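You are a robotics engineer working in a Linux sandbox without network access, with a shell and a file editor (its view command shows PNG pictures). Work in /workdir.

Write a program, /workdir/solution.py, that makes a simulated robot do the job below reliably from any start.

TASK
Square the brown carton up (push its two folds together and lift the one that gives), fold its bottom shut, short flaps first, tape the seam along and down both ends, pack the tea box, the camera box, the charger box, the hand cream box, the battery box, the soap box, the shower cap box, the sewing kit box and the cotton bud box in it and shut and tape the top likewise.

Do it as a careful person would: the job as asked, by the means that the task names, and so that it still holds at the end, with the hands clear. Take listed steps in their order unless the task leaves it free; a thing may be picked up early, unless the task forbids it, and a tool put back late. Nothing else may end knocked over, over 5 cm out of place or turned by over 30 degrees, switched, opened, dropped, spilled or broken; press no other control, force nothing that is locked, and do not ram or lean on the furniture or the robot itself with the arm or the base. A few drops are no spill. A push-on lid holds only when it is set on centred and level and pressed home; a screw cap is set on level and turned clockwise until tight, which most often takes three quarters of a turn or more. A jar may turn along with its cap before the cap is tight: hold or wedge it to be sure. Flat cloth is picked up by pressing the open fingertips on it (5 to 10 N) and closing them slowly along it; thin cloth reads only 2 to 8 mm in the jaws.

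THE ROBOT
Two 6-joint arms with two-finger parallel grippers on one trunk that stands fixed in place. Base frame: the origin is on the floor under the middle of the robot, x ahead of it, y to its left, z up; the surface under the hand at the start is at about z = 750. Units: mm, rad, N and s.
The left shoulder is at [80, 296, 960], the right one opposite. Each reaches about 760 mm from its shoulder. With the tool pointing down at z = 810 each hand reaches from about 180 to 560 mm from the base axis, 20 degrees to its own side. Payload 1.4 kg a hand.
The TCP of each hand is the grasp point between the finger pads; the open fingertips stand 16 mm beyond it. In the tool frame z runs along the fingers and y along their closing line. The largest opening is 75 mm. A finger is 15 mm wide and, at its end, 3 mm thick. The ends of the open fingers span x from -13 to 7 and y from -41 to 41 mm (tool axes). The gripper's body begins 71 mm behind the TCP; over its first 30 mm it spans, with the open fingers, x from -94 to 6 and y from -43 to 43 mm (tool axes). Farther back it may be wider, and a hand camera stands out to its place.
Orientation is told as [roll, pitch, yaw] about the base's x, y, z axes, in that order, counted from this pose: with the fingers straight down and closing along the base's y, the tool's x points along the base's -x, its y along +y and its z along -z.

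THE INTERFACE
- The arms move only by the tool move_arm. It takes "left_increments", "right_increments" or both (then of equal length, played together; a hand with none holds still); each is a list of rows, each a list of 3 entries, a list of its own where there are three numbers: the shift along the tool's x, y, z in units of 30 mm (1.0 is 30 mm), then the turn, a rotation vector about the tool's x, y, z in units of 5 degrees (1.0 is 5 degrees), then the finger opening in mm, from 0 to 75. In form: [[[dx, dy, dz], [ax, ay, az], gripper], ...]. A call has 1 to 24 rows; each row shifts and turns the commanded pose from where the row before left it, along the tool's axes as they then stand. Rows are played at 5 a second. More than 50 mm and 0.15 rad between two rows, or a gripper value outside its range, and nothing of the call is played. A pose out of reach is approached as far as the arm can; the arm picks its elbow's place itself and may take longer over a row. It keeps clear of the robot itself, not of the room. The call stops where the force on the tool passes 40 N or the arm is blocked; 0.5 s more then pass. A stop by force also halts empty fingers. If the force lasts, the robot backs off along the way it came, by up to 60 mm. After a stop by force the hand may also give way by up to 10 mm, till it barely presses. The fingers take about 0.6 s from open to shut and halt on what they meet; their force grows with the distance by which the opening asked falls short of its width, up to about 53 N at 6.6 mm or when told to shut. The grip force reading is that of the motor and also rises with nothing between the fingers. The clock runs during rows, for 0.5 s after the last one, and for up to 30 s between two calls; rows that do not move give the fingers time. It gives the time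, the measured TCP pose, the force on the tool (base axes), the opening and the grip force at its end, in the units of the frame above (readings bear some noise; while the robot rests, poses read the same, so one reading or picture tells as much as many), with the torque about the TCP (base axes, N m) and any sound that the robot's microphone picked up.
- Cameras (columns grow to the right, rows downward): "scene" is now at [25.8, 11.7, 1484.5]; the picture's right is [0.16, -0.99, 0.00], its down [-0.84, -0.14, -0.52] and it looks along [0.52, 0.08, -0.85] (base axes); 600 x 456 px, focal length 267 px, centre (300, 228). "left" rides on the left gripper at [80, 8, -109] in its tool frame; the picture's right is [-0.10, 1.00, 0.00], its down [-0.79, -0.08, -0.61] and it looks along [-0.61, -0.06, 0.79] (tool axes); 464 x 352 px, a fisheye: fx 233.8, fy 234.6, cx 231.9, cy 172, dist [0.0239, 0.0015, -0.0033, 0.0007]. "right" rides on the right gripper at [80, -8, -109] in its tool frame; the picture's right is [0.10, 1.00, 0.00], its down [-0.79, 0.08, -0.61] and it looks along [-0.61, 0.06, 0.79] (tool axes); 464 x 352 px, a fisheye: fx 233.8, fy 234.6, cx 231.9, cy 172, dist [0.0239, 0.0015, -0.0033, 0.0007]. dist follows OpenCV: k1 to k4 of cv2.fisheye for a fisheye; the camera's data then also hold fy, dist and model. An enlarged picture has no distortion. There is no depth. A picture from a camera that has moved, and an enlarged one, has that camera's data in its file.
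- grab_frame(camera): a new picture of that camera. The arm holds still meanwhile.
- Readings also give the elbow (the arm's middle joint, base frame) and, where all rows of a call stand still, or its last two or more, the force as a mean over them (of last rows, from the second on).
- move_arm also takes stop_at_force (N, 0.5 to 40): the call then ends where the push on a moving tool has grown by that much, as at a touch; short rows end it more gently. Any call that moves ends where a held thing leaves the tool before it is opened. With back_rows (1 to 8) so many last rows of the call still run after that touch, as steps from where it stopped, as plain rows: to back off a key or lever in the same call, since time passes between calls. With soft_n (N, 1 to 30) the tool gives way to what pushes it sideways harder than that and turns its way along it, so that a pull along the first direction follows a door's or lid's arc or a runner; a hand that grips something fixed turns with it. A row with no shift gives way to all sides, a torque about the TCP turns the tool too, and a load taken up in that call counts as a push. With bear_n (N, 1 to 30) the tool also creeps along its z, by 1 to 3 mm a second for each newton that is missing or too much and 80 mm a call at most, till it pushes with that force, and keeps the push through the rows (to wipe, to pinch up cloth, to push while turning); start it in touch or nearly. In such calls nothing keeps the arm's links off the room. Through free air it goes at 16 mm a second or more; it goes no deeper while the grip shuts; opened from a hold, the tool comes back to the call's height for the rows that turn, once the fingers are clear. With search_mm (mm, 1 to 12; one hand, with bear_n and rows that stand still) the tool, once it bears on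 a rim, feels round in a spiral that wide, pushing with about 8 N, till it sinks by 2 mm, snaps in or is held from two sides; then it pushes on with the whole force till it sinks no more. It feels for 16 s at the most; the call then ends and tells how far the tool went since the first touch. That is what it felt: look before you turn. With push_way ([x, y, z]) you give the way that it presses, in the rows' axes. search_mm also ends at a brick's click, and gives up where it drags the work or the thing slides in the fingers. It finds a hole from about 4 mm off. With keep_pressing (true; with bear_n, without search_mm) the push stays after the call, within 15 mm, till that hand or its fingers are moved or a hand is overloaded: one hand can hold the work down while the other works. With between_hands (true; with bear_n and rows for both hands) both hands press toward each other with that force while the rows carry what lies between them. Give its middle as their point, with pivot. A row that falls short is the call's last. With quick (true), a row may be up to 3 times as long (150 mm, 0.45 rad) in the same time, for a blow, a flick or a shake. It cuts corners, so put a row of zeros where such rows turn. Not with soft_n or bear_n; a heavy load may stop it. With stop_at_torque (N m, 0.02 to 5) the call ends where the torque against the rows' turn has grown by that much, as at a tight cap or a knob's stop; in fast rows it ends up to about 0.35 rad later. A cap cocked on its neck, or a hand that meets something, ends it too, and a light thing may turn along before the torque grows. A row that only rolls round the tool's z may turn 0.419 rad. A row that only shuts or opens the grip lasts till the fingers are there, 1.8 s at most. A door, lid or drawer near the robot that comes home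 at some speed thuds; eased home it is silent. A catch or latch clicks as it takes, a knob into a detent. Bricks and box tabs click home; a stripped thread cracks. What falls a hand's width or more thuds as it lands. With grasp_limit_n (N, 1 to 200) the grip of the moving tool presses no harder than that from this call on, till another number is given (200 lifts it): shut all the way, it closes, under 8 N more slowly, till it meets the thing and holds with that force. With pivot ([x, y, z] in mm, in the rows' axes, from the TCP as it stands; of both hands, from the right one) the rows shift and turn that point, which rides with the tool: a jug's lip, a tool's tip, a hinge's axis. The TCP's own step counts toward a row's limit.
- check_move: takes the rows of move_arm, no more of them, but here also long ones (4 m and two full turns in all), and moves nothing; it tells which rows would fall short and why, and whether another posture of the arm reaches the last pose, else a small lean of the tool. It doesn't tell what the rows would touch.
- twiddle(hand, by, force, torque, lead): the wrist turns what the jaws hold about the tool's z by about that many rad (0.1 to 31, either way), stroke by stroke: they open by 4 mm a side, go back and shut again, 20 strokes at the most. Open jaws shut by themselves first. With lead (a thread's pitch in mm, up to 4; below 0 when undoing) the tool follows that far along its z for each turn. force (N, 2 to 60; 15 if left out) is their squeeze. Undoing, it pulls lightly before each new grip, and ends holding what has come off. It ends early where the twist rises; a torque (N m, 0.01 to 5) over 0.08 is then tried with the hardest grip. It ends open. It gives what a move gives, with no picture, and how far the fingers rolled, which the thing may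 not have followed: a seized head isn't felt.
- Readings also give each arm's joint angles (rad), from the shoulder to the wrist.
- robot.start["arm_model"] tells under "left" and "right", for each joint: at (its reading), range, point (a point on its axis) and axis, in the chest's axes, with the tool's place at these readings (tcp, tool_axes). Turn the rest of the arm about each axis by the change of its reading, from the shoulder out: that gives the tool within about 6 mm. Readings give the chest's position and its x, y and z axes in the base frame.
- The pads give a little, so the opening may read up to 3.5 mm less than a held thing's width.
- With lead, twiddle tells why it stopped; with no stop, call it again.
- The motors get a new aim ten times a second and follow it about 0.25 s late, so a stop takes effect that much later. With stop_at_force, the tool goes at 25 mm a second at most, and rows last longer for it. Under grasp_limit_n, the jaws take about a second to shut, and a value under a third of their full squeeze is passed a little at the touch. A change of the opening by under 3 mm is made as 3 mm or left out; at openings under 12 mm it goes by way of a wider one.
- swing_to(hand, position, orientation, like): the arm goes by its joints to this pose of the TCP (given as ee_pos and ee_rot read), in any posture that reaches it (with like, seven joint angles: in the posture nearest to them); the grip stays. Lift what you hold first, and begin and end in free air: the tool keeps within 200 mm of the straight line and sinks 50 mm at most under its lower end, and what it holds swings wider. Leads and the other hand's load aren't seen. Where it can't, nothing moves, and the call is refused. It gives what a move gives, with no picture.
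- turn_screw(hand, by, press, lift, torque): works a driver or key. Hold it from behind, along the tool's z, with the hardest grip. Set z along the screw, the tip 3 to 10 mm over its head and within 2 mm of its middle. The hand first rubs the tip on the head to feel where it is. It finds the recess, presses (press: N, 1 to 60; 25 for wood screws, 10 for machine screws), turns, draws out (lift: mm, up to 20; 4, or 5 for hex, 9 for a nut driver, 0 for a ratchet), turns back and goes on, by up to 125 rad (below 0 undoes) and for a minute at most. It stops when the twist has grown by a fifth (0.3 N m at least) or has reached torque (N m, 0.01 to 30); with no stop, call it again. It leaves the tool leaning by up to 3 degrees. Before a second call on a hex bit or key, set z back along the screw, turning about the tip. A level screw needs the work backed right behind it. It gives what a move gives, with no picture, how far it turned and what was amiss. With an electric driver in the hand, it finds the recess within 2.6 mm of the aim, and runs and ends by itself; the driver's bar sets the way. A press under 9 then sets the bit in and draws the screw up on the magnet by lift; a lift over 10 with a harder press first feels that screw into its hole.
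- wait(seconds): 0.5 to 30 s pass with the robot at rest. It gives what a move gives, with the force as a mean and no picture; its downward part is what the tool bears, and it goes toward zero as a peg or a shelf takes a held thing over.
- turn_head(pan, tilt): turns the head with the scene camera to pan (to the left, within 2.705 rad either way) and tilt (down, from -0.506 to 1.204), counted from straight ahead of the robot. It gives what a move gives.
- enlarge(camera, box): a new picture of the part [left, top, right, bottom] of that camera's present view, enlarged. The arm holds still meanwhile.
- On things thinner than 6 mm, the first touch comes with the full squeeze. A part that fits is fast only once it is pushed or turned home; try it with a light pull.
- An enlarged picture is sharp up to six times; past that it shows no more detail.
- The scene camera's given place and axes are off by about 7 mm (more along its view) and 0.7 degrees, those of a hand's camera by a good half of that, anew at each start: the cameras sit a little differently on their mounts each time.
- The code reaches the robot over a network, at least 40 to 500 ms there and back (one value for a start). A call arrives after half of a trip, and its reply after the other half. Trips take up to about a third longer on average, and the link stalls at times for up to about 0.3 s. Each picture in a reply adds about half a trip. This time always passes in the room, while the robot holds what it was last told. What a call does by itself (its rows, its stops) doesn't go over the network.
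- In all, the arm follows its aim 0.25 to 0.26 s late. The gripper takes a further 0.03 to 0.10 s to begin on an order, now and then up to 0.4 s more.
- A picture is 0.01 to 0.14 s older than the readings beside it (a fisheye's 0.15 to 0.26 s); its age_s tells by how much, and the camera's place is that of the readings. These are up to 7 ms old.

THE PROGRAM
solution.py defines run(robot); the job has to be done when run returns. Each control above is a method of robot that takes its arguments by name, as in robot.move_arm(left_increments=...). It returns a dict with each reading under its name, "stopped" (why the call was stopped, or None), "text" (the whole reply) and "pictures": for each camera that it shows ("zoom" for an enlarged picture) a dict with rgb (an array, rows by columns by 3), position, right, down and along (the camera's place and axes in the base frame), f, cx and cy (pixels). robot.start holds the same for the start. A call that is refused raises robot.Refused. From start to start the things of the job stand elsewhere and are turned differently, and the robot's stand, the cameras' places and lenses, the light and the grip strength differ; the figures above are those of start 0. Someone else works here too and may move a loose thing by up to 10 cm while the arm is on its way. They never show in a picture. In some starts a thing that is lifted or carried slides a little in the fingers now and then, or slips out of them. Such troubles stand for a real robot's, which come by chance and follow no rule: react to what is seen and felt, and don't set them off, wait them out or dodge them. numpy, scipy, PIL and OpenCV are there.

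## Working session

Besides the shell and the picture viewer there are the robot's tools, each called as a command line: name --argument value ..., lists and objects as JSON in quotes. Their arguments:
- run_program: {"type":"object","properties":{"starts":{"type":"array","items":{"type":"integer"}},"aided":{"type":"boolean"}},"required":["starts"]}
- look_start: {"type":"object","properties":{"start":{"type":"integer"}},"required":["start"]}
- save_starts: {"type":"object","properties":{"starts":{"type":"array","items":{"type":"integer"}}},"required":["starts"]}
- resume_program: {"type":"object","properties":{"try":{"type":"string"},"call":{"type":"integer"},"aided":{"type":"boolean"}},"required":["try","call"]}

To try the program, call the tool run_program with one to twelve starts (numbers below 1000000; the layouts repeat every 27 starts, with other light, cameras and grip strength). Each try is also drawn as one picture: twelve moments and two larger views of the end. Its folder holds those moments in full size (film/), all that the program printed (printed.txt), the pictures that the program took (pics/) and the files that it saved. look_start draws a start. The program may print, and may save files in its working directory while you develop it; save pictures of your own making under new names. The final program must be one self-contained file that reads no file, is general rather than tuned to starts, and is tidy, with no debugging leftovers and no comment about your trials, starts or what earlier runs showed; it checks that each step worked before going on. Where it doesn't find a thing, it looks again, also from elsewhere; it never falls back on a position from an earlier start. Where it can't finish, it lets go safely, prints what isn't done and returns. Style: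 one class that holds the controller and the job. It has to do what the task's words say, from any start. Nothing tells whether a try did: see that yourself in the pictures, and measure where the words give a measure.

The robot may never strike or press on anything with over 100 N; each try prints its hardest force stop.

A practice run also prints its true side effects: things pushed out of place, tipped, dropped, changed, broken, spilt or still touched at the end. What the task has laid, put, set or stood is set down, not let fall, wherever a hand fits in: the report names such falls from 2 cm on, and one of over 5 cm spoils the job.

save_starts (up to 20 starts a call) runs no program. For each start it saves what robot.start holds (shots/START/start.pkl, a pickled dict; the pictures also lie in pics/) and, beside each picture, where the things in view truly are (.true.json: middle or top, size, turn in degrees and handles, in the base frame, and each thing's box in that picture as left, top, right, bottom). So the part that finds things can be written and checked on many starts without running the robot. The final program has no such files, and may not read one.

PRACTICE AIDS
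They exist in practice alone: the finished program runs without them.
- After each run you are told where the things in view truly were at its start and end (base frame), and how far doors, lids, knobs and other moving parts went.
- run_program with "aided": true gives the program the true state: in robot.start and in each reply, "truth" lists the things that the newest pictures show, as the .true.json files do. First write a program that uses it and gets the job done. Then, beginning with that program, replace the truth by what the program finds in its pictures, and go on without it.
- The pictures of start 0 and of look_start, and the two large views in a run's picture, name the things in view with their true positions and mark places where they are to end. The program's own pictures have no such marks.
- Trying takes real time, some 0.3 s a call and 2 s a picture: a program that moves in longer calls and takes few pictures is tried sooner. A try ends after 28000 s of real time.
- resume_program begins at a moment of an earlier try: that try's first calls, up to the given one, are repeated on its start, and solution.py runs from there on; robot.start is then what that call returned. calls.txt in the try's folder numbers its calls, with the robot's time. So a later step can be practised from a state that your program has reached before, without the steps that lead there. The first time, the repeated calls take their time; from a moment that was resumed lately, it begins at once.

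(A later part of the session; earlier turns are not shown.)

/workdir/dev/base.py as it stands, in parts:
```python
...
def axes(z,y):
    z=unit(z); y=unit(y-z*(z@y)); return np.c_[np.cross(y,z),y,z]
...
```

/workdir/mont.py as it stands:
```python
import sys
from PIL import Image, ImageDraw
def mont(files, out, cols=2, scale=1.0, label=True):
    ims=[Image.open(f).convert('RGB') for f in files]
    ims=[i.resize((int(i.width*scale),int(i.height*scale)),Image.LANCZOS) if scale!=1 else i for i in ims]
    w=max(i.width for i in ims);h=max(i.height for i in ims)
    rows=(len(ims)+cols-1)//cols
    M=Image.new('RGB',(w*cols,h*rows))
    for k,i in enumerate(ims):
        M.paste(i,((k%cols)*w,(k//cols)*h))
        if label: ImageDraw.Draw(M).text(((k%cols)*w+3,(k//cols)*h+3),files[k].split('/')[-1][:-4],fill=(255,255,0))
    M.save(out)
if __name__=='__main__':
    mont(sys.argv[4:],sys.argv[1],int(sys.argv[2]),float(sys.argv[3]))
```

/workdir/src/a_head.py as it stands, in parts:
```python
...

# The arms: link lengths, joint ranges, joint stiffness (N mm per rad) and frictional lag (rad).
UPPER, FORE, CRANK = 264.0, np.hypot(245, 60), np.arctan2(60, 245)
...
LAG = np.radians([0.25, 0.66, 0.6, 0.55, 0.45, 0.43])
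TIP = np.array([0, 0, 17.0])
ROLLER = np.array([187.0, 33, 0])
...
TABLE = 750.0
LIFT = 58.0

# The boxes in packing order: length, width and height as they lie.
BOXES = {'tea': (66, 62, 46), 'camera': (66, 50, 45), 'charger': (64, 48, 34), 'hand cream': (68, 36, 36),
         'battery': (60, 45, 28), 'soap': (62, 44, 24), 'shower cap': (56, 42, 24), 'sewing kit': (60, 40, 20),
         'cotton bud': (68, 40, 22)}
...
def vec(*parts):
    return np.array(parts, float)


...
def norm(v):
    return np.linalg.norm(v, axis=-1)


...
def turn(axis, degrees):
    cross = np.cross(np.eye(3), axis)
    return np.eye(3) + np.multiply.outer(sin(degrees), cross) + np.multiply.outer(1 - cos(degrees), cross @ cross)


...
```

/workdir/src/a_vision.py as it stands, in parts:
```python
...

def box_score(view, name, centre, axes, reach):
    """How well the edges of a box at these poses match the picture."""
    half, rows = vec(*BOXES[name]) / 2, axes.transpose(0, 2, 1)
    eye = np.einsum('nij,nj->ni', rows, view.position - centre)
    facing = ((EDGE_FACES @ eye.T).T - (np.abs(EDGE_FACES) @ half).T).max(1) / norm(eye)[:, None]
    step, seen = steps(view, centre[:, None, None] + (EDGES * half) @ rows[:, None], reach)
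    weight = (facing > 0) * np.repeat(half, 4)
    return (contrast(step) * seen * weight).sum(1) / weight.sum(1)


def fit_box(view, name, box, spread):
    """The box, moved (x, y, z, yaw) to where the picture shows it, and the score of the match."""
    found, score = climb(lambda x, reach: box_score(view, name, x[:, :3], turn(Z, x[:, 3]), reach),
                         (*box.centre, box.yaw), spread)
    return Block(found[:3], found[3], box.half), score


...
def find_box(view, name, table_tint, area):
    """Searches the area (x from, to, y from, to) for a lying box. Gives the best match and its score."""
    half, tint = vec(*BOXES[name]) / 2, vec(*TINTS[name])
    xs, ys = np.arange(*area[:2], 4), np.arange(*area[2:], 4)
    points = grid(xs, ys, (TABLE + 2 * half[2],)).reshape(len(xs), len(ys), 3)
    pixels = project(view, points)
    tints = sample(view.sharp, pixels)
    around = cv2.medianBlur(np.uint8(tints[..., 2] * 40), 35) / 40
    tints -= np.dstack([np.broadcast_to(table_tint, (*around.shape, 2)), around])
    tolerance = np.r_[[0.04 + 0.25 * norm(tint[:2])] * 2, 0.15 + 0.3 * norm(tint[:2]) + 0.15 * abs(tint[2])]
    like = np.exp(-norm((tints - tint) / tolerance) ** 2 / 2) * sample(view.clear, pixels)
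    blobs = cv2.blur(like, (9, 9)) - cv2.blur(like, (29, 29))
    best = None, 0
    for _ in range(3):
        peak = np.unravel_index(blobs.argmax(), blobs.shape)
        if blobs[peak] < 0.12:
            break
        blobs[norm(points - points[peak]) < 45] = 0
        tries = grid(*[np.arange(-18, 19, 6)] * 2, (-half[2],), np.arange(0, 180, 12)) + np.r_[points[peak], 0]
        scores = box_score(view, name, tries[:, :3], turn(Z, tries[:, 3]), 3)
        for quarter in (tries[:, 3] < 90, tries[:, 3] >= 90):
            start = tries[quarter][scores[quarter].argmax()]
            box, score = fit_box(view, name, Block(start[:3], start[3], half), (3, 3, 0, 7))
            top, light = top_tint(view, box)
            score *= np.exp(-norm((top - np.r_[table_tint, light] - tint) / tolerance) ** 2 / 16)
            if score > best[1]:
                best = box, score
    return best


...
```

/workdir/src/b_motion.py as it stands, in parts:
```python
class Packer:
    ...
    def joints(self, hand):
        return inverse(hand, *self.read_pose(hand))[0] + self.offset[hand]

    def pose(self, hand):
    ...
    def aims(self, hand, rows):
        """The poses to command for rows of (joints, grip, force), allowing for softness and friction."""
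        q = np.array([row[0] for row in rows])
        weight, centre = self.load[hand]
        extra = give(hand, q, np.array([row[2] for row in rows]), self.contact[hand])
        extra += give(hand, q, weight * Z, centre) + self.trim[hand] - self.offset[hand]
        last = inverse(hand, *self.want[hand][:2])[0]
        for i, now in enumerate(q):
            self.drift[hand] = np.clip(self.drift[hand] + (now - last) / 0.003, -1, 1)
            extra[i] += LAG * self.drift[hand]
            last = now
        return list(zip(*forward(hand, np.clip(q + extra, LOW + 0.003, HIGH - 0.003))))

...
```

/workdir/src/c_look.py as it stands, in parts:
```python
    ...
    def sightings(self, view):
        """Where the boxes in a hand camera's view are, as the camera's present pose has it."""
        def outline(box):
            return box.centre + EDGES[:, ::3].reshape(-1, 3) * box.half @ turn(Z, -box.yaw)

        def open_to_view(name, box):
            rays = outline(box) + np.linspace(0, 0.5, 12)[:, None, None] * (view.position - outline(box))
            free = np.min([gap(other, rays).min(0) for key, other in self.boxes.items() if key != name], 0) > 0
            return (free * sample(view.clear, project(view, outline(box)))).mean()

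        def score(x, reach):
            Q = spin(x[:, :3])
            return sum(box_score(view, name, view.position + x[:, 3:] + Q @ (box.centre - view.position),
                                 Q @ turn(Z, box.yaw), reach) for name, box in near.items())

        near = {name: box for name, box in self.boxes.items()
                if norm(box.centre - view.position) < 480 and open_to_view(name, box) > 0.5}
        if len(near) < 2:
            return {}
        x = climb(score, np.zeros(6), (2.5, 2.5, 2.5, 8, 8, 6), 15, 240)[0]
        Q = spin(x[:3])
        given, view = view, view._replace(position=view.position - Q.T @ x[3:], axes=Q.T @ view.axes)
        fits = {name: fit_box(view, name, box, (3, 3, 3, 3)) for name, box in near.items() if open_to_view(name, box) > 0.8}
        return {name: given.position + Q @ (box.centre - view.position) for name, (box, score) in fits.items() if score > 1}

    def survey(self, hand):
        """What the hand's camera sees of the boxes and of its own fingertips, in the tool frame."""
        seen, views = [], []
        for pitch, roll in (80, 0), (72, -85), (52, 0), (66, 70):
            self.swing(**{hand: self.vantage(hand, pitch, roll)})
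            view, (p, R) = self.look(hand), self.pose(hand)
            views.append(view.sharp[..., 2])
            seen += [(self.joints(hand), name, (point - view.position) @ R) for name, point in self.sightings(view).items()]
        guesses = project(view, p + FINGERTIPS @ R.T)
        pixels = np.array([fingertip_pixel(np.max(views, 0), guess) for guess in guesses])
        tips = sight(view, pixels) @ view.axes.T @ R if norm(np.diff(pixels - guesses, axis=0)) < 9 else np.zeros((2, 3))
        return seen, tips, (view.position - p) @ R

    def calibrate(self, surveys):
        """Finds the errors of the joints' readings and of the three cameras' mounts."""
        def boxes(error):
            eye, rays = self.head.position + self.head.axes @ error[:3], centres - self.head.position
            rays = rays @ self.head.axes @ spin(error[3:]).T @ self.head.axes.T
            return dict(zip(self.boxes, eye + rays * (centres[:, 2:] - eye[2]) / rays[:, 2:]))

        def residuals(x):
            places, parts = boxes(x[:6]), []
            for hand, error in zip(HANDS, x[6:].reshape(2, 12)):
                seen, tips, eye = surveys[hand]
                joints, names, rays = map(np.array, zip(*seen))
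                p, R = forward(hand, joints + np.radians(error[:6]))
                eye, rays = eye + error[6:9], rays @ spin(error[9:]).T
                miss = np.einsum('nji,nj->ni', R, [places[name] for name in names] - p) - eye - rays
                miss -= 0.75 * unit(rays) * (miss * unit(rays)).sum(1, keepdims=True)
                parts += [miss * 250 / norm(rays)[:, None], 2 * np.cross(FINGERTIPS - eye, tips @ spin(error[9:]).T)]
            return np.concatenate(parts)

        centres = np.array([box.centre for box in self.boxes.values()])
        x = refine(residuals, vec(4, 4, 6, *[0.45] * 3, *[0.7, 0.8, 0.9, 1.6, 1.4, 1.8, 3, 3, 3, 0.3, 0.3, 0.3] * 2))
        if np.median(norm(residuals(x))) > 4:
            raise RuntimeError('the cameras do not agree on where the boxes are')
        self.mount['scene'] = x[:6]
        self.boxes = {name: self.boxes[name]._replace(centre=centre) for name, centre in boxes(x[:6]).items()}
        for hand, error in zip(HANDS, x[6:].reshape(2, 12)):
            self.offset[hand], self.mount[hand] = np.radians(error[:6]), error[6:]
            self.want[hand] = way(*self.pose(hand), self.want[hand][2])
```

```bash
cd /workdir && cat src/e_boxes.py dev/d.py dev/e1.py dev/mk.sh dry.py show.sh; cat tmp/v8.py tmp/v9.py
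```

```text
    # ---------------------------------------------------------------- choosing grasps

    def obstacles(self, name):
        return {other: block for other, block in {**self.boxes, **self.fixtures}.items() if other != name}

    def awkwardness(self, hand, name, p, R, opening):
        """A cost for each of many poses by reach and clearance, and the thing that is nearest to the hand."""
        margin = np.minimum(inverse(hand, p, R)[1], inverse(hand, p + LIFT * Z, R)[1])
        cost = 100 * np.maximum(0.15 - margin, 0) + 1000 * (margin < 0.03)
        nearest, within = np.full(len(p), '', object), margin >= 0.03
        points = p[within, None] + np.concatenate(hand_parts(opening)) @ R[within].transpose(0, 2, 1)
        camera, obstacles = points[:, -8:], self.obstacles(name)
        gaps = np.array([gap(block, points).min(1) for block in obstacles.values()])
        cost[within] += (2 * np.maximum(14 - gaps.min(0), 0) + 3 * np.maximum(TABLE + 12 - camera[..., 2].min(1), 0)
                         + 10 * np.maximum(190 - camera[..., 0].mean(1), 0))
        nearest[within] = np.array(list(obstacles))[gaps.argmin(0)]
        return cost, nearest

    def best_grasp(self, hand, name):
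        box, options = self.boxes[name], []
        for across in (0, 1):
            width, length = 2 * box.half[across], 2 * box.half[1 - across]
            flip, skew, pitch, off, raised = grid((0, 180), (-16, -8, 0, 8, 16), (95, 85, 75, 66, 58, 52, 46, 42),
                                                  (0, 0.4, 0.8), (0, 6)).T
            along = box.yaw + 90 * (1 - across) + flip
            R = tool_axes(heading(along + skew) * cos(pitch)[:, None] - np.outer(sin(pitch), Z), -heading(along + skew))
            depth = min(26, 2 * box.half[2] - 4) - raised - 6 * cos(pitch)
            tip = box.centre + np.outer(box.half[2] - depth, Z)
            tip += heading(along) * (8 * cos(pitch) - off * (length / 2 - 6))[:, None]
            p, opening = tip - R @ TIP, min(75, width + 22)
            cost, nearest = self.awkwardness(hand, name, p, R, opening)
            cost += (0.1 * np.abs(pitch - 78) + 0.4 * np.abs(skew) + 10 * off ** 2 + 0.6 * raised
                     + 1.2 * np.maximum(width / cos(skew) + 15 * np.abs(sin(skew)) - 54, 0))
            best = cost.argmin()
            options.append(Grasp(cost[best], hand, name, p[best], R[best], opening, width, nearest[best]))
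        return min(options)

    def best_pull(self, hand, name):
        """Shut fingertips on top of a box that is too far to grasp."""
        box = self.boxes[name]
        pitch, off = grid((32, 34, 36, 39, 42, 46), (0, 5, 10, 14, 18, 22)).T
        out = heading(bearing(box.centre - arm_base(hand)))
        R = tool_axes(np.outer(cos(pitch), out) - np.outer(sin(pitch), Z), -Z)
        tip = box.centre + box.half[2] * Z - np.outer(off, out)
        p = tip - R @ (TIP + 6 * X)
        cost, nearest = np.maximum(*[np.array(self.awkwardness(hand, name, p - back * out, R, 0)) for back in (0, 40)])
        inset = (box.half - np.abs((tip - box.centre) @ turn(Z, box.yaw)))[:, :2].min(1)
        cost = cost + 15 + 1.5 * np.maximum(16 - inset, 0)
        best = cost.argmin()
        return Grasp(cost[best], hand, name, p[best], R[best], 0, 0, nearest[best])

    def best_place(self, grasp, spots, dislike):
        """Which of the spots to set a grasped box on: the cost, the box's centre and the turn that it gets."""
        box = self.boxes[grasp.name]
        index, swing = grid(range(len(spots)), np.arange(-60, 61, 15)).T
        index = index.astype(int)
        centre = spots[index] + box.half[2] * Z
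        angle = bearing((centre - arm_base(grasp.hand)).T) + swing - bearing(grasp.R[:, 2] - grasp.R[:, 0])
        Q = turn(Z, angle)
        cost = self.awkwardness(grasp.hand, grasp.name, centre + Q @ (grasp.p - box.centre), Q @ grasp.R, grasp.opening)[0]
        outline = centre[:, None] + (grid((-1, 0, 1), (-1, 0, 1), (-0.2,)) * box.half) @ turn(Z, -box.yaw - angle)
        room = np.min([gap(block, outline).min(1) for block in self.obstacles(grasp.name).values()], 0)
        cost += 1.2 * np.maximum(30 - room, 0) + 1000 * (room < 5) + 0.04 * np.abs(swing) + dislike[index]
        best = cost.argmin()
        return cost[best], centre[best], angle[best]

    # ---------------------------------------------------------------- clearing the work area

    @staticmethod
    def stowed(centre):
        """Whether a box there is clear of the carton's work area and easy for the left hand to reach."""
        return (centre[..., 1] > 110) & (norm((centre - arm_base(LEFT))[..., :2]) < 635)

    def free_spots(self, name):
        """Places to stow a box on, and how much each is in the way of the work or of reaching other boxes."""
        spots = grid(np.arange(self.flat.centre[0] - 105, 680, 16), np.arange(122, self.flat.centre[1] + 590, 16), (TABLE,))
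        spots = spots[self.stowed(spots + 15 * X) & (spots[:, 0] > 290)]
        dislike = 0.1 * np.maximum(160 - spots[:, 1], 0) - 0.012 * norm(spots - vec(430, 100, TABLE))
        for other, box in self.boxes.items():
            out = box.centre - arm_base(LEFT)
            if other != name and not self.stowed(box.centre) and box.centre[1] > -20 and norm(out[:2]) > 620:
                lane = Block(box.centre - 120 * heading(bearing(out)), bearing(out), vec(120, 35, 100))
                dislike += np.clip(45 - gap(lane, spots), 0, 40)
        return spots, dislike

    def next_clearing(self):
        """The easiest next move toward having all boxes stowed; None when they are."""
        options = []
        for name, box in self.boxes.items():
            if not self.stowed(box.centre):
                for hand in HANDS if norm(box.centre[:2] - self.relay[:2]) > 70 else (LEFT,):
                    grasp = self.best_grasp(hand, name)
                    options.append(grasp._replace(cost=grasp.cost + 6 * (hand == RIGHT)))
                    if norm((box.centre - arm_base(hand))[:2]) > 675:
                        options.append(self.best_pull(hand, name))
        best = min(options, default=None)
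        if best and best.cost > 30 and best.nearest in self.boxes and self.stowed(self.boxes[best.nearest].centre):
            return min(best, self.best_grasp(LEFT, best.nearest))
        return best

    # ---------------------------------------------------------------- moving boxes

    def hover(self, grasp):
        """Takes an empty hand across the table to LIFT above a grasp."""
        hand, (p, R) = grasp.hand, self.want[grasp.hand][:2]
        self.swing(**{hand: [loose_way(hand, np.r_[p[:2], max(p[2], 870)], R),
                             loose_way(hand, np.r_[grasp.p[:2], 880], grasp.R, grasp.opening)]})
        self.move(**{hand: way(grasp.p + LIFT * Z, grasp.R)})
import pickle, glob, time, os
np.set_printoptions(precision=1,suppress=True,linewidth=200)
class Dev(Packer):
    def __init__(s,robot,resume=None,old=None):
        s.T={}; s.n=0; s.cam=None
        Packer.__init__(s,robot)
        s.note(robot.start)
        if resume:
            s.__dict__.update(pickle.load(open(glob.glob(f'/workdir/runs/{resume[0]:03d}_*{resume[2] if len(resume)>2 else ""}/ck_{resume[1]}.pkl')[0],'rb')))
        if old:
            cmd,grip,mem,s.n,s.T=pickle.load(open(glob.glob(f'/workdir/runs/{old[0]:03d}_*/ck_{old[1]}.pkl')[0],'rb')); s.cam=mem.get('cam')
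            s.sent={h:tuple(cmd[h][:2]) for h in HANDS}; s.want={h:way(*cmd[h][:2],grip[h]) for h in HANDS}
    def note(s,r):
        for t in r.get('truth') or []: s.T[t['name']]=t
        if 'scene' in r.get('pictures',{}): s.cam={k:v for k,v in r['pictures']['scene'].items() if k!='rgb'}
    def call(s,c,**a):
        r=Packer.call(s,c,**a); s.n+=1; s.note(r)
        if r.get('stopped'): print('STOP',s.n,r['stopped'][:110])
        for l in r['text'].split('\n'):
            if not l.startswith(('t:','left_','right_','chest','head pan','heard','left joints','right joints','stopped','stops so')) and c=='move_arm' and l.strip(): print('TEXT',s.n,l[:200])
        return r
    def ck(s,tag=''):
        pickle.dump({k:v for k,v in s.__dict__.items() if k not in('robot','reading')},open(f'ck_{s.n}.pkl','wb')); print('--ck',s.n,tag,'t',s.reading['t'])
    def brief(s):
        for h in HANDS:
            p,R=s.pose(h); c,C=s.want[h][:2]; d=p+R@s.contact[h]-s.origin; e=p+R@s.contact[h]-c-C@s.contact[h]; A=np.c_[s.u,s.v,Z]
            if abs(d@s.u)<260: print(f'{h[0]} tip={(d@A).round()} err={(e@A).round()} op={s.opening(h)}',end=' ')
        print()
    def show(s,*hs,tag=''):
        for h in hs or HANDS:
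            p,R=s.pose(h); c,C=s.want[h][:2]
            print(f"{tag} {h[0]} p={p} err={p-c} {np.degrees(rotvec(R@C.T))} F={s.reading[h+'_wrist_force']} op={s.opening(h)}")
    def pic(s,c='scene'): return s.call('grab_frame',camera=c)['pictures'][c]
    def zo(s,P,w=130):
        from vis import proj
        if s.cam is None: s.pic()
        u=np.clip(proj(s.cam,P),[w,w*.76],[600-w,456-w*.76]); s.T={k:v for k,v in s.T.items() if 'carton' not in k}
        s.call('enlarge',camera='scene',box=[int(b) for b in(u[0]-w,u[1]-w*.76,u[0]+w,u[1]+w*.76)]); s.ang()
    def ang(s):
        print('   ',{''.join(w[0] for w in n.replace('brown carton ','').replace('back','Back').split()):round(t['now']) for n,t in sorted(s.T.items()) if 'now' in t}, [s.T['brown carton'][k] for k in('centre','yaw','tilt')] if 'brown carton' in s.T else None,[x[7:] for x in s.sounds]); s.sounds=[]

    # ---- truth in place of vision
    def fresh(s,P=None,w=150):
        s.T={k:v for k,v in s.T.items() if 'carton' not in k}
        if P is None: s.pic()
        else:
            from vis import proj
            if s.cam is None: s.pic()
            u=np.clip(proj(s.cam,P),[w,w*.76],[600-w,456-w*.76]); s.call('enlarge',camera='scene',box=[int(b) for b in(u[0]-w,u[1]-w*.76,u[0]+w,u[1]+w*.76)])
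    def tcarton(s):
        """front wall centre, axes (u, toward top flaps, inward), shear"""
        T={k.replace('brown carton','').strip():t for k,t in s.T.items() if 'carton' in k}
        def res(x):
            R=Rotation.from_rotvec(x[3:6]).as_matrix(); t=vec(cos(x[6]*50),0,sin(x[6]*50)); A=vec(-120,0,2); B=vec(120,0,2); n=vec(t[2],0,-t[0])
            W={'front':ZERO,'right':B+85*t+1.8*n,'left':A+85*t-1.8*n,'back':(A+B)/2+170*t+vec(0,0,1.8+6*cos(x[6]*50)**8)}; out=[]; w=lambda p:x[:3]*100+R@p
            for k,e in T.items():
                p=k.split()
                if k=='': out.append(w(ZERO)-e['centre'])
                elif k=='inside': out.append(w(vec(0,-45,86))-e['top'])
                elif p[1]=='wall':
                    out+=[w(W[p[0]])-e['centre'],.7*(w({'right':B,'left':A+170*t,'back':B+170*t}[p[0]])-e['pivot'])]
                else: out.append(w(W[p[0]]+Y*(1 if p[1]=='top' else -1)*(46.6 if p[0] in('left','right') else 51))-e['pivot'])
                if 'axis' in e:
                    d={'wall':Y,'front':X,'back':X,'left':t,'right':t}['wall' if p[1]=='wall' else p[0]]; out.append(60*np.cross(R@d,e['axis']))
                if 'yaw' in e: out.append([60*sin(bearing(R[:,0])-e['yaw'])])
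                if k.endswith('wall') and 'now' in e: out.append([3*(x[6]*50-(180-e['now'] if p[0]=='back' else e['now']))])
            return np.concatenate(out)
        best=min((least_squares(res,np.r_[4.5,-1,8.5,rotvec(turn(Z,-90)@turn(X,-a)),b]) for a,b in((0,.04),(0,1.5),(90,1.7),(180,1.8),(270,1.8))),key=lambda r:r.cost); x=best.x
        return x[:3]*100,Rotation.from_rotvec(x[3:6]).as_matrix(),x[6]*50,len(T)
    def where(s,P=None,w=150,tag=''):
        s.fresh(P,w); o,R,sh,n=s.tcarton(); c=o+R@vec(85*cos(sh),0,86*sin(sh))
        print(f'  {tag} carton mid={c} yaw={bearing(R[:,0])+90:.0f} phi={np.degrees(np.arctan2(-R[2,1],R[2,2]))%360:.0f} roll={np.degrees(R[2,0]):.0f} shear={sh:.0f} n={n}',end=''); s.ang2(); return o,R,sh,c
    def ang2(s):
        print('',{''.join(w[0] for w in n.replace('brown carton ','').replace('back','Back').split()[:2]):round(t['now']) for n,t in sorted(s.T.items()) if 'now' in t and 'flap' in n and abs(t['now'])>3},[x[7:] for x in s.sounds]); s.sounds=[]
    def see_lying(s):
        o,R,sh,c=s.where(); up=R[2,2]>0
        if not up: o=o+R@vec(170*cos(sh),0,172*sin(sh))
        s.set_frame(vec(o[0],o[1],TABLE),bearing(R[:,0])+90); s.shear=sh if up else 180-sh
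    def see_standing(s):
        o,R,sh,c=s.where(); s.set_frame(c+46.6*Z,bearing(R[:,0])+90); s.shear=sh
    def see_gun(s):
        s.T.pop('blue tape gun',0); s.pic(); t=s.T['blue tape gun']; print('  gun',t['centre'],t['yaw'],t['tilt'])
        return vec(*t['handles'][0][:2],TABLE+30)+48*heading(t['yaw']),t['yaw']
    def note_(s,tag):
        if getattr(s,'quiet',0): return
        s.brief(); o=s.where(s.origin if s.origin[2]>800 else None,130,tag=tag); s.ck()
        if getattr(s,'guard',0) and norm((o[3]-s.origin)[:2])>s.guard: raise RuntimeError('carton moved')
    def troller(s):
        s.T.pop('blue tape gun',0); s.pic(); s.T.get('blue tape gun') or s.pic('right')
        if 'blue tape gun' not in s.T: return
        t=s.T['blue tape gun']; d=vec(*t['centre'])-t['handles'][0]
        p,R=s.pose(RIGHT); n=unit(R[:,2]-unit(d)*(unit(d)@R[:,2])); e=unit(d); f=np.cross(n,e)
        ang=np.degrees(np.arctan2(17.7,93.7)); a=e*cos(ang)+f*sin(ang); b=e*sin(ang)-f*cos(ang)
        r=vec(*t['centre'])+141*a-50*b; A=np.c_[s.u,s.v,Z]
        print('  roller true',(r-s.origin)@A,'read',(p+R@ROLLER-s.origin)@A); return r,p+R@ROLLER
    def see_roller(s):
        r,q=s.troller(); s.aside=s.aside+q-r; s.pic('left')
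    def look_gun(s,grip,yaw):
        s.swing(right=loose_way(RIGHT,grip+170*Z+40*heading(yaw),tool_axes(-Z,heading(yaw)),60)); s.T.pop('blue tape gun',0); s.pic('right')
        t=s.T['blue tape gun']; print('  gun',t['centre'],t['yaw'],t['tilt'])
        return vec(*t['handles'][0][:2],TABLE+30)+48*heading(t['yaw']),t['yaw']
    def force(s,h):
        q=inverse(h,*s.read_pose(h))[0]; d=inverse(h,*s.sent[h])[0]-q
        J=np.stack([give(h,q[None],e[None],s.contact[h])[0] for e in np.eye(3)],1)
        F=np.linalg.lstsq(J/LAG[:,None],d/LAG,rcond=None)[0]; A=np.c_[s.u,s.v,Z]
        print('   ',h[0],'defl',np.degrees(d),'F',F@A,'read',vec(*s.reading[h+'_wrist_force'])@A)
def run(robot):
    s=Dev(robot); D=[]
    def keep(kind,pic,h=None,**k): D.append(dict(kind=kind,h=h,pic=pic,q=h and s.joints(h),want=h and s.want[h],drift=h and s.drift[h].copy(),**k))
    s.swing(**{h:loose_way(h,s.want[h][0]*[1,1,0]+1040*Z,s.want[h][1]) for h in HANDS}); s.park(); s.call('turn_head',pan=0,tilt=1.0); c=s.pic(); keep('head',c)
    from vis import proj
    for P in((480,270,770),(560,-90,770),(450,-470,770)):
        w=c['f']*.42; u=np.clip(proj(c,vec(*P)),[w,w*.76],[600-w,456-w*.76])
        keep('zoom',s.call('enlarge',camera='scene',box=[int(b) for b in(u[0]-w,u[1]-w*.76,u[0]+w,u[1]+w*.76)])['pictures']['zoom'])
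    T=s.T; s.boxes={n:Block(vec(*T[n+' box']['centre']),T[n+' box']['yaw'],BOXES[n]) for n in BOXES if n+' box' in T}; C=T['brown carton']['centre']
    s.fixtures={'sheet':Block(vec(max(b.centre[0] for b in s.boxes.values())+112,C[1],780),0,(100,600,120)),'wall':Block(vec(400,C[1]+640,1000),0,(900,100,600))}
    for h,P in((LEFT,[(400,200,900,0,85,0),(420,100,900,-30,55,0),(380,40,930,-60,40,60),(480,230,900,-10,75,-80),(400,120,900,0,25,0)]),
               (RIGHT,[(400,0,900,40,85,0),(450,-80,900,35,55,0),(400,-40,930,70,45,-70),(400,-30,930,30,80,-100),(400,-120,900,10,25,0),(420,-150,960,60,45,70)])):
        for x,y,z,az,pi,ro in P:
            R=tool_axes(heading(az)*cos(pi)-Z*sin(pi),-heading(az))@turn(Z,ro)
            s.swing(**{h:loose_way(h,vec(x,y,z),R,75)}); keep('cal',s.pic(h),h)
        for n in s.boxes:
            g=min(s.best_grasp(k,n)._replace(cost=s.best_grasp(k,n).cost+12*(k==RIGHT)) for k in HANDS)
            if g.cost>900: g=min(s.best_pull(k,n) for k in HANDS)
            if g.hand==h and g.cost<900:
                s.hover(g); keep('box',s.pic(h),h,name=n); print(n,h,round(g.cost),s.pose(h)[0]-s.want[h][0])
        if h==LEFT: s.swing(left=s.shifted(LEFT,80*Z)) if 0 else None
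        p,R=s.want[h][:2]; s.swing(**{h:loose_way(h,np.r_[p[:2],900],R)}); s.park(h)
    if 'blue tape gun' in T:
        t=T['blue tape gun']; grip=vec(*t['handles'][0][:2],TABLE+30)+48*heading(t['yaw'])
        s.swing(right=loose_way(RIGHT,grip+90*Z,tool_axes(-Z,-heading(t['yaw'])),60)); keep('gun',s.pic(RIGHT),RIGHT); s.park()
    pickle.dump((D,s.T),open('D.pkl','wb')); print('t',s.reading['t'])
#!/bin/sh
# loader for development runs: the program is the given files, run in order
cat > /workdir/solution.py <<EOT
import sys, traceback
sys.path.insert(0, '/workdir/dev')
_log = open('log.txt', 'w', buffering=1)
_G = {'__name__': 'exp'}
for _f in "$*".split():
    _src = open('/workdir/' + _f).read()
    open('src_' + _f.split('/')[-1], 'w').write(_src)
    exec(compile(_src, _f, 'exec'), _G)
def run(robot):
    out = sys.stdout
    sys.stdout = _log
    try:
        _G['run'](robot)
    except Exception:
        traceback.print_exc(file=_log); print(traceback.format_exc()[-600:], file=out)
    sys.stdout = out
EOT
"""kinematic dry run of the loader's files (no physics): finds unreachable poses"""
import sys,os,re,pickle,numpy as np
sys.path.insert(0,'/workdir/dev'); os.makedirs('/workdir/tmp/dry',exist_ok=True); os.chdir('/workdir/tmp/dry')
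G={'__name__':'exp'}
os.system('cd /workdir; cat src/*.py > tmp/all.py')
for f in re.search(r'in "(.*)"\.split',open('/workdir/solution.py').read()).group(1).split(): exec(compile(open('/workdir/'+f).read(),f,'exec'),G)
class R:
    start=pickle.load(open(f'/workdir/shots/{sys.argv[1] if len(sys.argv)>1 else 1}/start.pkl','rb'))
    def __getattr__(s,n): return lambda **k: dict(s.start,stopped=None,text='',truth=[],pictures=dict(s.start['pictures'],zoom=s.start['pictures']['scene']))
D=G['Dev']; rp=D.read_pose; D.read_pose=lambda s,h: s.sent[h] if hasattr(s,'sent') else rp(s,h)
D.tcarton=lambda s:(0,0,90)
D.show=D.ang=D.ck=D.settle=D.where=D.note_=D.see_standing=D.see_roller=D.touch=D.troller=lambda *a,**k:None
def sl(s):
    s.set_frame(G['vec'](495,-100,750),0); s.shear=72
D.look_gun=lambda s,*a:a; D.see_lying=sl; D.see_gun=lambda s:(G['vec'](400,-570,780),35)
pl=D.play
def play(s,rows,*a,**k):
    for h in rows:
        q=np.array([r[0] for r in rows[h]]); p,R=G['forward'](h,q); m=G['inverse'](h,p,R)[1]; c=p+R@[88,0,-118]
        if m.min()<.03: print('  tight',sys._getframe(2).f_code.co_name,sys._getframe(2).f_lineno,h,round(m.min(),2),p[m.argmin()],np.degrees(q[m.argmin()]).round())
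        b=(c[:,0]<182)&(c[:,2]<900)
        if b.any(): print('  body',sys._getframe(2).f_code.co_name,sys._getframe(2).f_lineno,h,c[b][0])
    return pl(s,rows,*a,**k)
D.play=play
wr=G['within_reach']
def wr2(h,P,R,*a,**k):
    Q=wr(h,P,R,*a,**k); d=np.degrees(G['rotvec'](R.T@Q))
    if np.linalg.norm(d)>7: print('  lean',sys._getframe(1).f_code.co_name,sys._getframe(2).f_lineno,h,d.round())
    return Q
G['within_reach']=wr2
G['run'](R()); print('dry ok')
#!/bin/sh
# show.sh [skip] [cols] [scale]
cd /workdir; d=$(./last.sh); grep -v ^reach $d/log.txt | cut -c1-240; python3 mont.py tmp/a.png ${2:-4} ${3:-0.6} $(ls $d/pics/*.png | tail -n +$((${1:-0}+1)))
exec(open('tmp/v1.py').read().split("if __name__")[0]); np.set_printoptions(precision=2)
OUT=pickle.load(open('tmp/obs.pkl','rb'))
def grav(h,q):
    def U(q):
        p,R=forward(h,q); e=UPPER*np.cos(q[...,1]); w=(p-R@vec(44,0,166.3))[...,2]
        return 10*(p+R@vec(-30,0,-110))[...,2]+8*(w+e)/2+12*e
    u=U(q[:,None]+np.r_[np.zeros((1,6)),np.eye(6)]*1e-4); return -(u[:,1:]-u[:,:1])/1e-4/1000
keys=[(s,h) for s in OUT for h in HANDS]; G={k:grav(k[1],OUT[k[0]][0][k[1]][0][0]) for k in keys}
def one(k,x,g,places,sel=slice(None),raw=False):
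    (q,dr,names,rays,idx,kind),tips,eye=OUT[k[0]][0][k[1]]
    p,R=forward(k[1],q+np.radians(x[:6]+g[:6]*G[k]+g[6:12]*dr)); eye=eye+x[6:9]; rays=rays@spin(x[9:12]).T*(1+g[12]/100)
    miss=np.einsum('nji,nj->ni',R,[places[n] for n in names]-p)-eye-rays
    miss-=0.75*unit(rays)*(miss*unit(rays)).sum(1,keepdims=True)
    if raw: return miss
    return np.r_[(miss*250/norm(rays)[:,None])[sel],2*np.cross(FINGERTIPS-eye,tips@spin(x[9:12]).T)]
if __name__=='__main__':
  for mode in(0,2):
    pr=np.r_[[1e-6+(mode>0)]*6,[1e-6+(mode>1)]*6,1,np.tile(np.r_[[2]*6,[7]*3,[.3]*3],len(keys))]
    f=lambda z:np.concatenate([one(k,z[13+12*i:25+12*i],z[:13],OUT[k[0]][2]) for i,k in enumerate(keys)])
    z=refine(f,pr); r=norm(f(z))
    print(mode,'median',np.median(r).round(2),'p90',np.percentile(r,90).round(2),'sag',z[:6],'backlash',z[6:12],z[12])
  print(z[13:].reshape(-1,12),z[13:].reshape(-1,12).std(0))
  rows=[]
  for i,k in enumerate(keys):
    (q,dr,names,rays,idx,kind),tips,eye=OUT[k[0]][0][k[1]]; x=z[13+12*i:25+12*i]
    for j in set(idx):
      m=idx==j
      if m.sum()<4: continue
      def f1(e):
          y=x.copy(); y[:6]+=e; return one(k,y,z[:13],OUT[k[0]][2],m)[:-2]
      e=refine(f1,np.r_[[.5]*3,[1.]*3]); rows.append(np.r_[e,np.median(norm(f1(0*e))),np.median(norm(f1(e)))])
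      if k[0] in '03': print(k,j,np.degrees(q[m][0]).round().astype(int),dr[m][0].round().astype(int),rows[-1])
  print(np.std(rows,0),np.mean(rows,0))
exec(open('tmp/v8.py').read().split("if __name__")[0]); np.set_printoptions(precision=1)
g=np.r_[[0]*6,-.21,-.09,-.02,-.09,-.22,-.11,-1.3]
def test(ncal,nuis,headpr,wt):
  E=[];W=[]
  for s in OUT:
    O,H,TB,hp,ha=OUT[s]; C=np.array(list(H.values()))
    def boxes(e):
        eye=hp+ha@e[:3]; rays=(C-hp)@ha@spin(e[3:]).T@ha.T; return dict(zip(H,eye+rays*(C[:,2:]-eye[2])/rays[:,2:]))
    def res(x):
        pl=boxes(x[:6]); out=[]
        for i,h in enumerate(HANDS):
            (q,dr,names,rays,idx,kind),tips,eye=O[h]; e=x[6+12*i:18+12*i]; nu=x[30:].reshape(2,6,6)[i]; m=(kind=='cal')&(idx<ncal)
            p,R=forward(h,q[m]+np.radians(e[:6]+g[6:12]*dr[m]+nu[idx[m]])); eye=eye+e[6:9]; r=rays[m]@spin(e[9:]).T*.987
            miss=np.einsum('nji,nj->ni',R,[pl[n] for n in names[m]]-p)-eye-r; miss-=.75*unit(r)*(miss*unit(r)).sum(1,keepdims=True)
            out+=[miss*250/norm(r)[:,None]*wt,2*np.cross(FINGERTIPS-eye,tips@spin(e[9:]).T)]
        return np.concatenate(out)
    x=refine(res,np.r_[headpr,[.45,.6,.8,1.3,1.3,1.6,5,3,6,.3,.3,.3]*2,np.tile(vec(.18,.25,.15,.3,.3,.35)*nuis,12)]); pl=boxes(x[:6])
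    W.append(np.mean([pl[n]-TB[n] for n in H],0)[:2])
    for i,h in enumerate(HANDS):
        (q,dr,names,rays,idx,kind),tips,eye=O[h]; e=x[6+12*i:18+12*i]
        for j in set(idx[kind=='box']):
            m=idx==j; k=np.flatnonzero(m)[norm(rays[m]).argmin()]
            if norm(rays[k])>230: continue
            p,R=forward(h,q[k]+np.radians(e[:6]+g[6:12]*dr[k])); E.append(p+R@(eye+e[6:9]+.987*spin(e[9:])@rays[k])-pl[names[k]])
  E=np.array(E); print(ncal,nuis,headpr,wt,'rms',np.sqrt((E**2).mean(0)),'max',np.abs(E).max(0),'mean',E.mean(0),'world',np.array(W).ravel())
for a in((4,1e-3,(4,4,6,.45,.45,.45),1),(4,1,(4,4,6,.45,.45,.45),1),(6,1,(4,4,6,.45,.45,.45),1),(6,1,(4,4,10,.4,.4,.4),.6),(6,1e-3,(4,4,10,.4,.4,.4),.3),(4,1e-3,(4,4,10,.4,.4,.4),.3)): test(*a)
```

```bash
cd /workdir && sed -i '1s/.*/exec(open("tmp\/v8.py").read().rsplit("if __name__",1)[0]); np.set_printoptions(precision=1)/' tmp/v9.py && time python3 tmp/v9.py; cat tmp/v1.py; cat tmp/v7.py
```

```text
4 0.001 (4, 4, 6, 0.45, 0.45, 0.45) 1 rms [3.  1.9 3.8] max [12.   5.8 15. ] mean [0.3 0.2 1.5] world [-4.6 -0.1 -9.8 -0.4  2.4 -3.2  3.8  5.  -8.8  1.  11.4  0.3]
4 1 (4, 4, 6, 0.45, 0.45, 0.45) 1 rms [3.2 2.4 3.8] max [11.2  5.9 14.7] mean [-0.2  0.3  1.6] world [-1.1  1.1 -6.4  0.4  2.8 -2.7  7.   4.1 -5.8  2.4 10.3 -0.4]
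6 1 (4, 4, 6, 0.45, 0.45, 0.45) 1 rms [3.6 2.5 3.9] max [12.   6.3 15.3] mean [-0.4  0.4  1.8] world [-0.4  2.  -8.9  0.8  2.4 -4.   8.4  5.9 -8.4  1.2 14.4 -0.6]
6 1 (4, 4, 10, 0.4, 0.4, 0.4) 0.6 rms [3.6 2.7 3.9] max [11.6  6.8 15.3] mean [-0.   0.7  1.5] world [-0.5  1.3 -8.5 -0.1  1.3 -3.2  7.8  4.  -8.1  1.1 12.8 -0.5]
6 0.001 (4, 4, 10, 0.4, 0.4, 0.4) 0.3 rms [3.9 3.2 4.1] max [12.4  7.2 14.8] mean [0.9 1.2 0.9] world [-2.2 -0.4 -8.9 -1.9 -0.9 -2.5  6.1  2.2 -9.1  0.1 10.1 -0.4]
4 0.001 (4, 4, 10, 0.4, 0.4, 0.4) 0.3 rms [3.5 2.8 3.8] max [10.6  6.3 13.9] mean [0.8 0.9 0.8] world [-3.4 -1.3 -5.7 -2.3  0.3 -1.8  3.9  0.3 -7.3  1.1  7.5  0.3]
import sys,json,glob,pickle,time,os; sys.path.insert(0,'dev')
os.system('cat src/*.py > tmp/all.py'); exec(open('tmp/all.py').read()); np.set_printoptions(precision=1,suppress=True,linewidth=200)
def rawview(p): return make_view(p,vec(*p['position']),np.c_[p['right'],p['down'],p['along']])
def drawbox(im,v,b,col=(0,255,0),S=1):
    for e in EDGES:
        e=e.copy(); k=np.flatnonzero(e[3].round(3)==0)[0]; e[:,k]/=.8
        cv2.polylines(im,[((project(v,b.centre+(e*b.half)@turn(Z,-b.yaw))+.5)*S*16-8).astype(np.int32)],False,col,1,cv2.LINE_AA,4)
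if __name__=='__main__':
  for f in sorted(glob.glob('runs/093_start*/D.pkl')):
    D,T=pickle.load(open(f,'rb')); V=[rawview(d['pic']) for d in D[1:3]]; t0=time.time()
    tt=np.median(sample(V[0].sharp,project(V[0],grid(np.arange(360,660,10),np.arange(100,400,10),(750,)))),0)[:2]
    o=[]
    for n in BOXES:
        r=[find_box(v,n,tt,(240,820,-450,560)) for v in V]; b,sc=max(r,key=lambda r:r[1]); t=T[n+' box']
        o.append(f"{n[:3]} {r[0][1]:.1f}/{r[1][1]:.1f} {(b.centre-t['centre'])[:2].round().astype(int)} {wrap(b.yaw-t['yaw'],180):.0f};" if b else n+' none')
    print(f[9:15],f'{time.time()-t0:.1f}s',*o)
exec(open('tmp/v6.py').read().split("for f in sorted")[0]); OUT={}
for f in sorted(glob.glob('runs/093_start*/D.pkl')):
    D,T=pickle.load(open(f,'rb')); V=[rawview(d['pic']) for d in D[1:3]]; s=Packer(R_()); s.head=rawview(D[0]['pic'])
    tt=np.median(sample(V[0].sharp,project(V[0],grid(np.arange(360,660,10),np.arange(100,400,10),(750,)))),0)[:2]
    s.boxes={n:max([find_box(v,n,tt,(240,820,-450,560)) for v in V],key=lambda r:r[1])[0] for n in BOXES}
    def put(d):
        o=RIGHT if d['h']==LEFT else LEFT
        setq(s,d['h'],d['q']); setq(s,o,inverse(o,vec(310,340*SIDE[o],1040),tool_axes(.3*X-Z,-X))[0]); s.reading[d['h']+'_opening']=d['want'][2]; return s.view_of(d['h'],d['pic'])
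    O={}
    for h in HANDS:
        rows=[]; views=[]
        for i,d in enumerate([d for d in D if d['kind'] in('cal','box') and d['h']==h]):
            v=put(d); p,R=s.pose(h)
            if d['kind']=='cal': views.append(v.sharp[...,2]); g=project(v,p+FINGERTIPS@R.T)
            rows+=[(d['q'],d['drift'],n,(P-v.position)@R,i,d['kind']) for n,P in s.sightings(v).items()]
        u=np.array([fingertip_pixel(np.max(views,0),k) for k in g]); print(f[14],h,len(rows),(u-g).ravel())
        O[h]=([np.array(c) for c in zip(*rows)],sight(v,u)@v.axes.T@R*1,(v.position-p)@R)
    OUT[f[14]]=(O,{n:b.centre for n,b in s.boxes.items()},{n:vec(*T[n+' box']['centre']) for n in BOXES},s.head.position,s.head.axes)
pickle.dump(OUT,open('tmp/obs.pkl','wb'))
real	0m11.608s
user	0m20.197s
sys	0m0.083s
```

```bash
cd /workdir && python3 - <<'E'
import re
def sub(f,a,b,n=1):
    s=open(f).read(); assert a in s,(f,a); open(f,'w').write(s.replace(a,b) if n==0 else s.replace(a,b,n))
open('dev/ed.py','w').write('''def sub(f,a,b,n=1):
    f='/workdir/'+f; s=open(f).read(); assert a in s,(f,a); open(f,'w').write(s.replace(a,b) if n==0 else s.replace(a,b,n))
def method(f,name,text):
    """replace a function or method (up to the next def/section at its indent)"""
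    import re
    f='/workdir/'+f; s=open(f).read(); m=re.search(r'^( *)(@staticmethod\\n *)?def '+name+r'\\(',s,re.M); assert m,(f,name); ind=m[1]
    e=re.search(r'\\n\\n+(?= {0,%d}\\S)'%len(ind),s[m.end():]); 
    pos=m.end()
    while e and len(re.match(r' *',s[pos+e.end():])[0])>len(ind): pos+=e.end(); e=re.search(r'\\n\\n+(?= {0,%d}\\S)'%len(ind),s[pos:])
    end=pos+e.start() if e else len(s.rstrip('\\n'))
    text=text.strip('\\n'); open(f,'w').write(s[:m.start()]+text+s[end:] if text else s[:m.start()]+s[end:].lstrip('\\n'))
''')
sub('src/a_head.py',"TIP = np","PLAY = np.radians([0.21, 0.09, 0.02, 0.09, 0.22, 0.11])\nTIP = np")
sub('src/a_head.py',"and frictional lag (rad).","frictional lag and play (rad).")
sub('src/a_head.py',"(N mm per rad) frictional","(N mm per rad), frictional")
sub('src/b_motion.py',"[0] + self.offset[hand]\n","[0] + self.offset[hand] - PLAY * self.drift[hand]\n")
sub('src/b_motion.py',"extra[i] += LAG * self.drift[hand]","extra[i] += (LAG + PLAY) * self.drift[hand]")
sub('src/a_vision.py','def box_score(view, name, centre','def box_score(view, half, centre')
sub('src/a_vision.py','half, rows = vec(*BOXES[name]) / 2, axes.transpose(0, 2, 1)','rows = axes.transpose(0, 2, 1)')
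sub('src/a_vision.py','def fit_box(view, name, box','def fit_box(view, box')
sub('src/a_vision.py','box_score(view, name, x[:, :3]','box_score(view, box.half, x[:, :3]')
sub('src/a_vision.py','box_score(view, name, tries','box_score(view, half, tries')
sub('src/a_vision.py','fit_box(view, name, Block','fit_box(view, Block')
sub('src/c_look.py','box_score(view, name, view','box_score(view, box.half, view')
sub('src/c_look.py',"Q @ turn(Z, box.yaw), reach) for name, box in near.items())","Q @ turn(Z, box.yaw), reach) for box in near.values())")
sub('src/c_look.py','fit_box(view, name, box, (3','fit_box(view, box, (3')
sub('src/c_look.py',"if norm(np.diff(pixels - guesses, axis=0)) < 9 else","if abs(np.diff((pixels - guesses)[:, 1])) < 6 else")
sub('src/c_look.py',"(point - view.position) @ R) for","RANGE * (point - view.position) @ R) for")
sub('src/a_head.py',"LIFT = 58.0\n","LIFT = 58.0\nRANGE = 0.987  # A box's edges are found a little inside it, and so it seems too far.\n")
sub('src/c_look.py',"parts += [miss * 250 / norm","parts += [miss * 90 / norm")
sub('src/c_look.py',"vec(4, 4, 6, *[0.45] * 3, *[0.7, 0.8, 0.9, 1.6, 1.4, 1.8, 3, 3, 3, 0.3, 0.3, 0.3] * 2)","vec(4, 4, 9, *[0.4] * 3, *[0.45, 0.6, 0.8, 1.3, 1.3, 1.6, 5, 3, 6, 0.3, 0.3, 0.3] * 2)")
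sub('src/c_look.py',"np.median(norm(residuals(x))) > 4","np.median(norm(residuals(x))) > 2")
E
cat >> src/e_boxes.py <<'E'

E
cat tmp/plan.py; sed -n 1,12p tmp/v6.py; cat dev/vis.py | head -20
```

```text
import sys,json,glob,pickle,time,os; sys.path.insert(0,'dev')
os.system('cat src/*.py > tmp/all.py'); exec(open('tmp/all.py').read())
def layout(s):
    T={}
    for f in glob.glob(f'shots/{s}/pics/*.true.json'):
        for t in json.load(open(f))['things']: T[t['name']]=t
    return T
FLAT=[(375,-38,12),(470,-60,0),(500,-131,7),(456,-123,-12),(325,-192,-43),(520,-110,0),(481,-19,15),(377,15,-3),(442,-74,-10),(420,-10,0),(524,-111,-17),(410,-70,4),(389,-138,-5),(466,-101,4)]
class R_: start=pickle.load(open('shots/1/start.pkl','rb'))
if __name__=='__main__':
  tiles=[]
  for s in range(14):
    T=layout(s); P=Packer(R_()); P.boxes={n:Block(vec(*T[n+' box']['centre']),T[n+' box']['yaw'],BOXES[n]) for n in BOXES if n+' box' in T}
    C=FLAT[s]
    P.flat=Block(vec(C[0],C[1],746)+85*heading(C[2]-90),C[2],(272,410,12)); P.relay=vec(C[0],C[1],762)+30*heading(C[2]+90)
    P.fixtures={'sheet':Block(vec(max(b.centre[0] for b in P.boxes.values())+62+50,C[1],780),0,(100,600,120)),'wall':Block(vec(400,C[1]+590+50,1000),0,(900,100,600)),'flat':P.flat}
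    if s==4: continue
    out=[]; im=np.full((330,480,3),255,np.uint8); px=lambda p:(int((650-p[1])*.42),int((850-p[0])*.5))
    def draw(b,col): cv2.polylines(im,[np.array([px(b.centre+turn(Z,b.yaw)@(b.half*k)) for k in((1,1,0),(1,-1,0),(-1,-1,0),(-1,1,0))])],True,col)
    for b in [*P.boxes.values(),*P.fixtures.values()]: draw(b,(180,180,180))
    for i in range(25):
        g=P.next_clearing()
        if not g: break
        b=P.boxes[g.name]
        if g.width==0:
            o=(b.centre-arm_base(g.hand))*[1,1,0]; b.centre=b.centre-unit(o)*np.clip(norm(o)-665,30,65); out.append(f'{g.name[:3]}:{g.hand[0]}P{g.cost:.0f}{g.nearest[:3] if g.cost>25 else ""}'); continue
        c,to,a=P.best_place(g,*(P.free_spots(g.name) if g.hand==LEFT else (P.relay[None],np.zeros(1))))
        out.append(f'{g.name[:3]}:{g.hand[0]}{g.cost:.0f}{g.nearest[:3] if g.cost>20 else ""}/{c:.0f}'); b.centre=to; b.yaw+=a
    for b in P.boxes.values(): draw(b,(0,0,255))
    cv2.putText(im,str(s),(5,20),0,.6,(0,0,0)); tiles.append(im)
    print(s,*out,'|',*[f'{P.best_grasp(LEFT,n).cost:.0f}{P.boxes.pop(n) and ""}' for n in list(P.boxes)])
  tiles+=[tiles[0]*0]*3; cv2.imwrite('tmp/a.png',np.vstack([np.hstack(tiles[i:i+4]) for i in range(0,16,4)])[::1,::1])
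exec(open('tmp/v1.py').read().split("if __name__")[0]); np.set_printoptions(precision=1)
rawview=make_view
class R_: start=pickle.load(open('shots/1/start.pkl','rb'))
def setq(s,h,q):
    p,R=forward(h,q); s.reading=dict(s.reading); s.reading[h+'_ee_pos']=p; s.reading[h+'_ee_rot']=Rotation.from_matrix(R@np.diag([-1.,1,-1])).as_euler('xyz')
for f in sorted(glob.glob('runs/093_start*/D.pkl')):
    D,T=pickle.load(open(f,'rb')); V=[rawview(d['pic']) for d in D[1:3]]; s=Packer(R_()); s.head=rawview(D[0]['pic']); t0=time.time()
    tt=np.median(sample(V[0].sharp,project(V[0],grid(np.arange(360,660,10),np.arange(100,400,10),(750,)))),0)[:2]
    s.boxes={n:max([find_box(v,n,tt,(240,820,-450,560)) for v in V],key=lambda r:r[1])[0] for n in BOXES}
    def put(d):
        o=RIGHT if d['h']==LEFT else LEFT
        setq(s,d['h'],d['q']); setq(s,o,inverse(o,vec(310,340*SIDE[o],1040),tool_axes(.3*X-Z,-X))[0]); s.reading[d['h']+'_opening']=d['want'][2]; return s.view_of(d['h'],d['pic'])
import numpy as np, json, cv2
from PIL import Image
def load(path):
    c=json.load(open(path[:-4]+'.json'))
    c={k:(np.array(v) if isinstance(v,list) else v) for k,v in c.items()}
    c['rgb']=np.array(Image.open(path).convert('RGB')); return c
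def proj(c,P):
    d=np.asarray(P,float)-c['position']; x,y,z=d@c['right'],d@c['down'],d@c['along']
    if 'dist' in c and c.get('model')=='fisheye':
        r=np.hypot(x,y)+1e-9; t=np.arctan2(r,z); k=c['dist']; td=t*(1+k[0]*t**2+k[1]*t**4+k[2]*t**6+k[3]*t**8)
        return np.stack([c['cx']+c['f']*td*x/r,c['cy']+c['fy']*td*y/r],-1)
    return np.stack([c['cx']+c['f']*x/z,c['cy']+c['f']*y/z],-1)
def ray(c,uv):
    uv=np.asarray(uv,float); x=(uv[...,0]-c['cx'])/c['f']; y=(uv[...,1]-c['cy'])/c.get('fy',c['f']); z=np.ones_like(x)
    if c.get('model')=='fisheye':
        td=np.hypot(x,y)+1e-9; t=td.copy(); k=c['dist']
        for _ in range(8): t=td/(1+k[0]*t**2+k[1]*t**4+k[2]*t**6+k[3]*t**8)
        x,y,z=x/td*np.sin(t),y/td*np.sin(t),np.cos(t)
    d=x[...,None]*c['right']+y[...,None]*c['down']+z[...,None]*c['along']
    return d/np.linalg.norm(d,axis=-1,keepdims=True)
```

```bash
cd /workdir && ls shots; ls shots/1/pics runs/092_start1/pics runs/079_start1/pics | head -70; python3 mont.py tmp/a.png 4 0.7 $(for s in 0 1 2 3 4 5 6 7 8 9 10 11; do ls shots/$s/pics/*scene.png; done)
```

```text
0
1
10
11
12
13
2
27
28
29
3
30
31
32
33
34
4
5
6
7
8
9
runs/079_start1/pics:
173_zoom.json
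173_zoom.png
186_zoom.json
186_zoom.png
189_scene.json
189_scene.png
190_zoom.json
190_zoom.png
192_left.json
192_left.png

runs/092_start1/pics:
250_scene.json
250_scene.png
253_scene.json
253_scene.png
255_scene.json
255_scene.png
258_scene.json
258_scene.png
260_scene.json
260_scene.png
263_zoom.json
263_zoom.png
265_zoom.json
265_zoom.png
272_scene.json
272_scene.png

shots/1/pics:
000_left.json
000_left.png
000_left.true.json
000_right.json
000_right.png
000_right.true.json
000_scene.json
000_scene.png
000_scene.true.json
```

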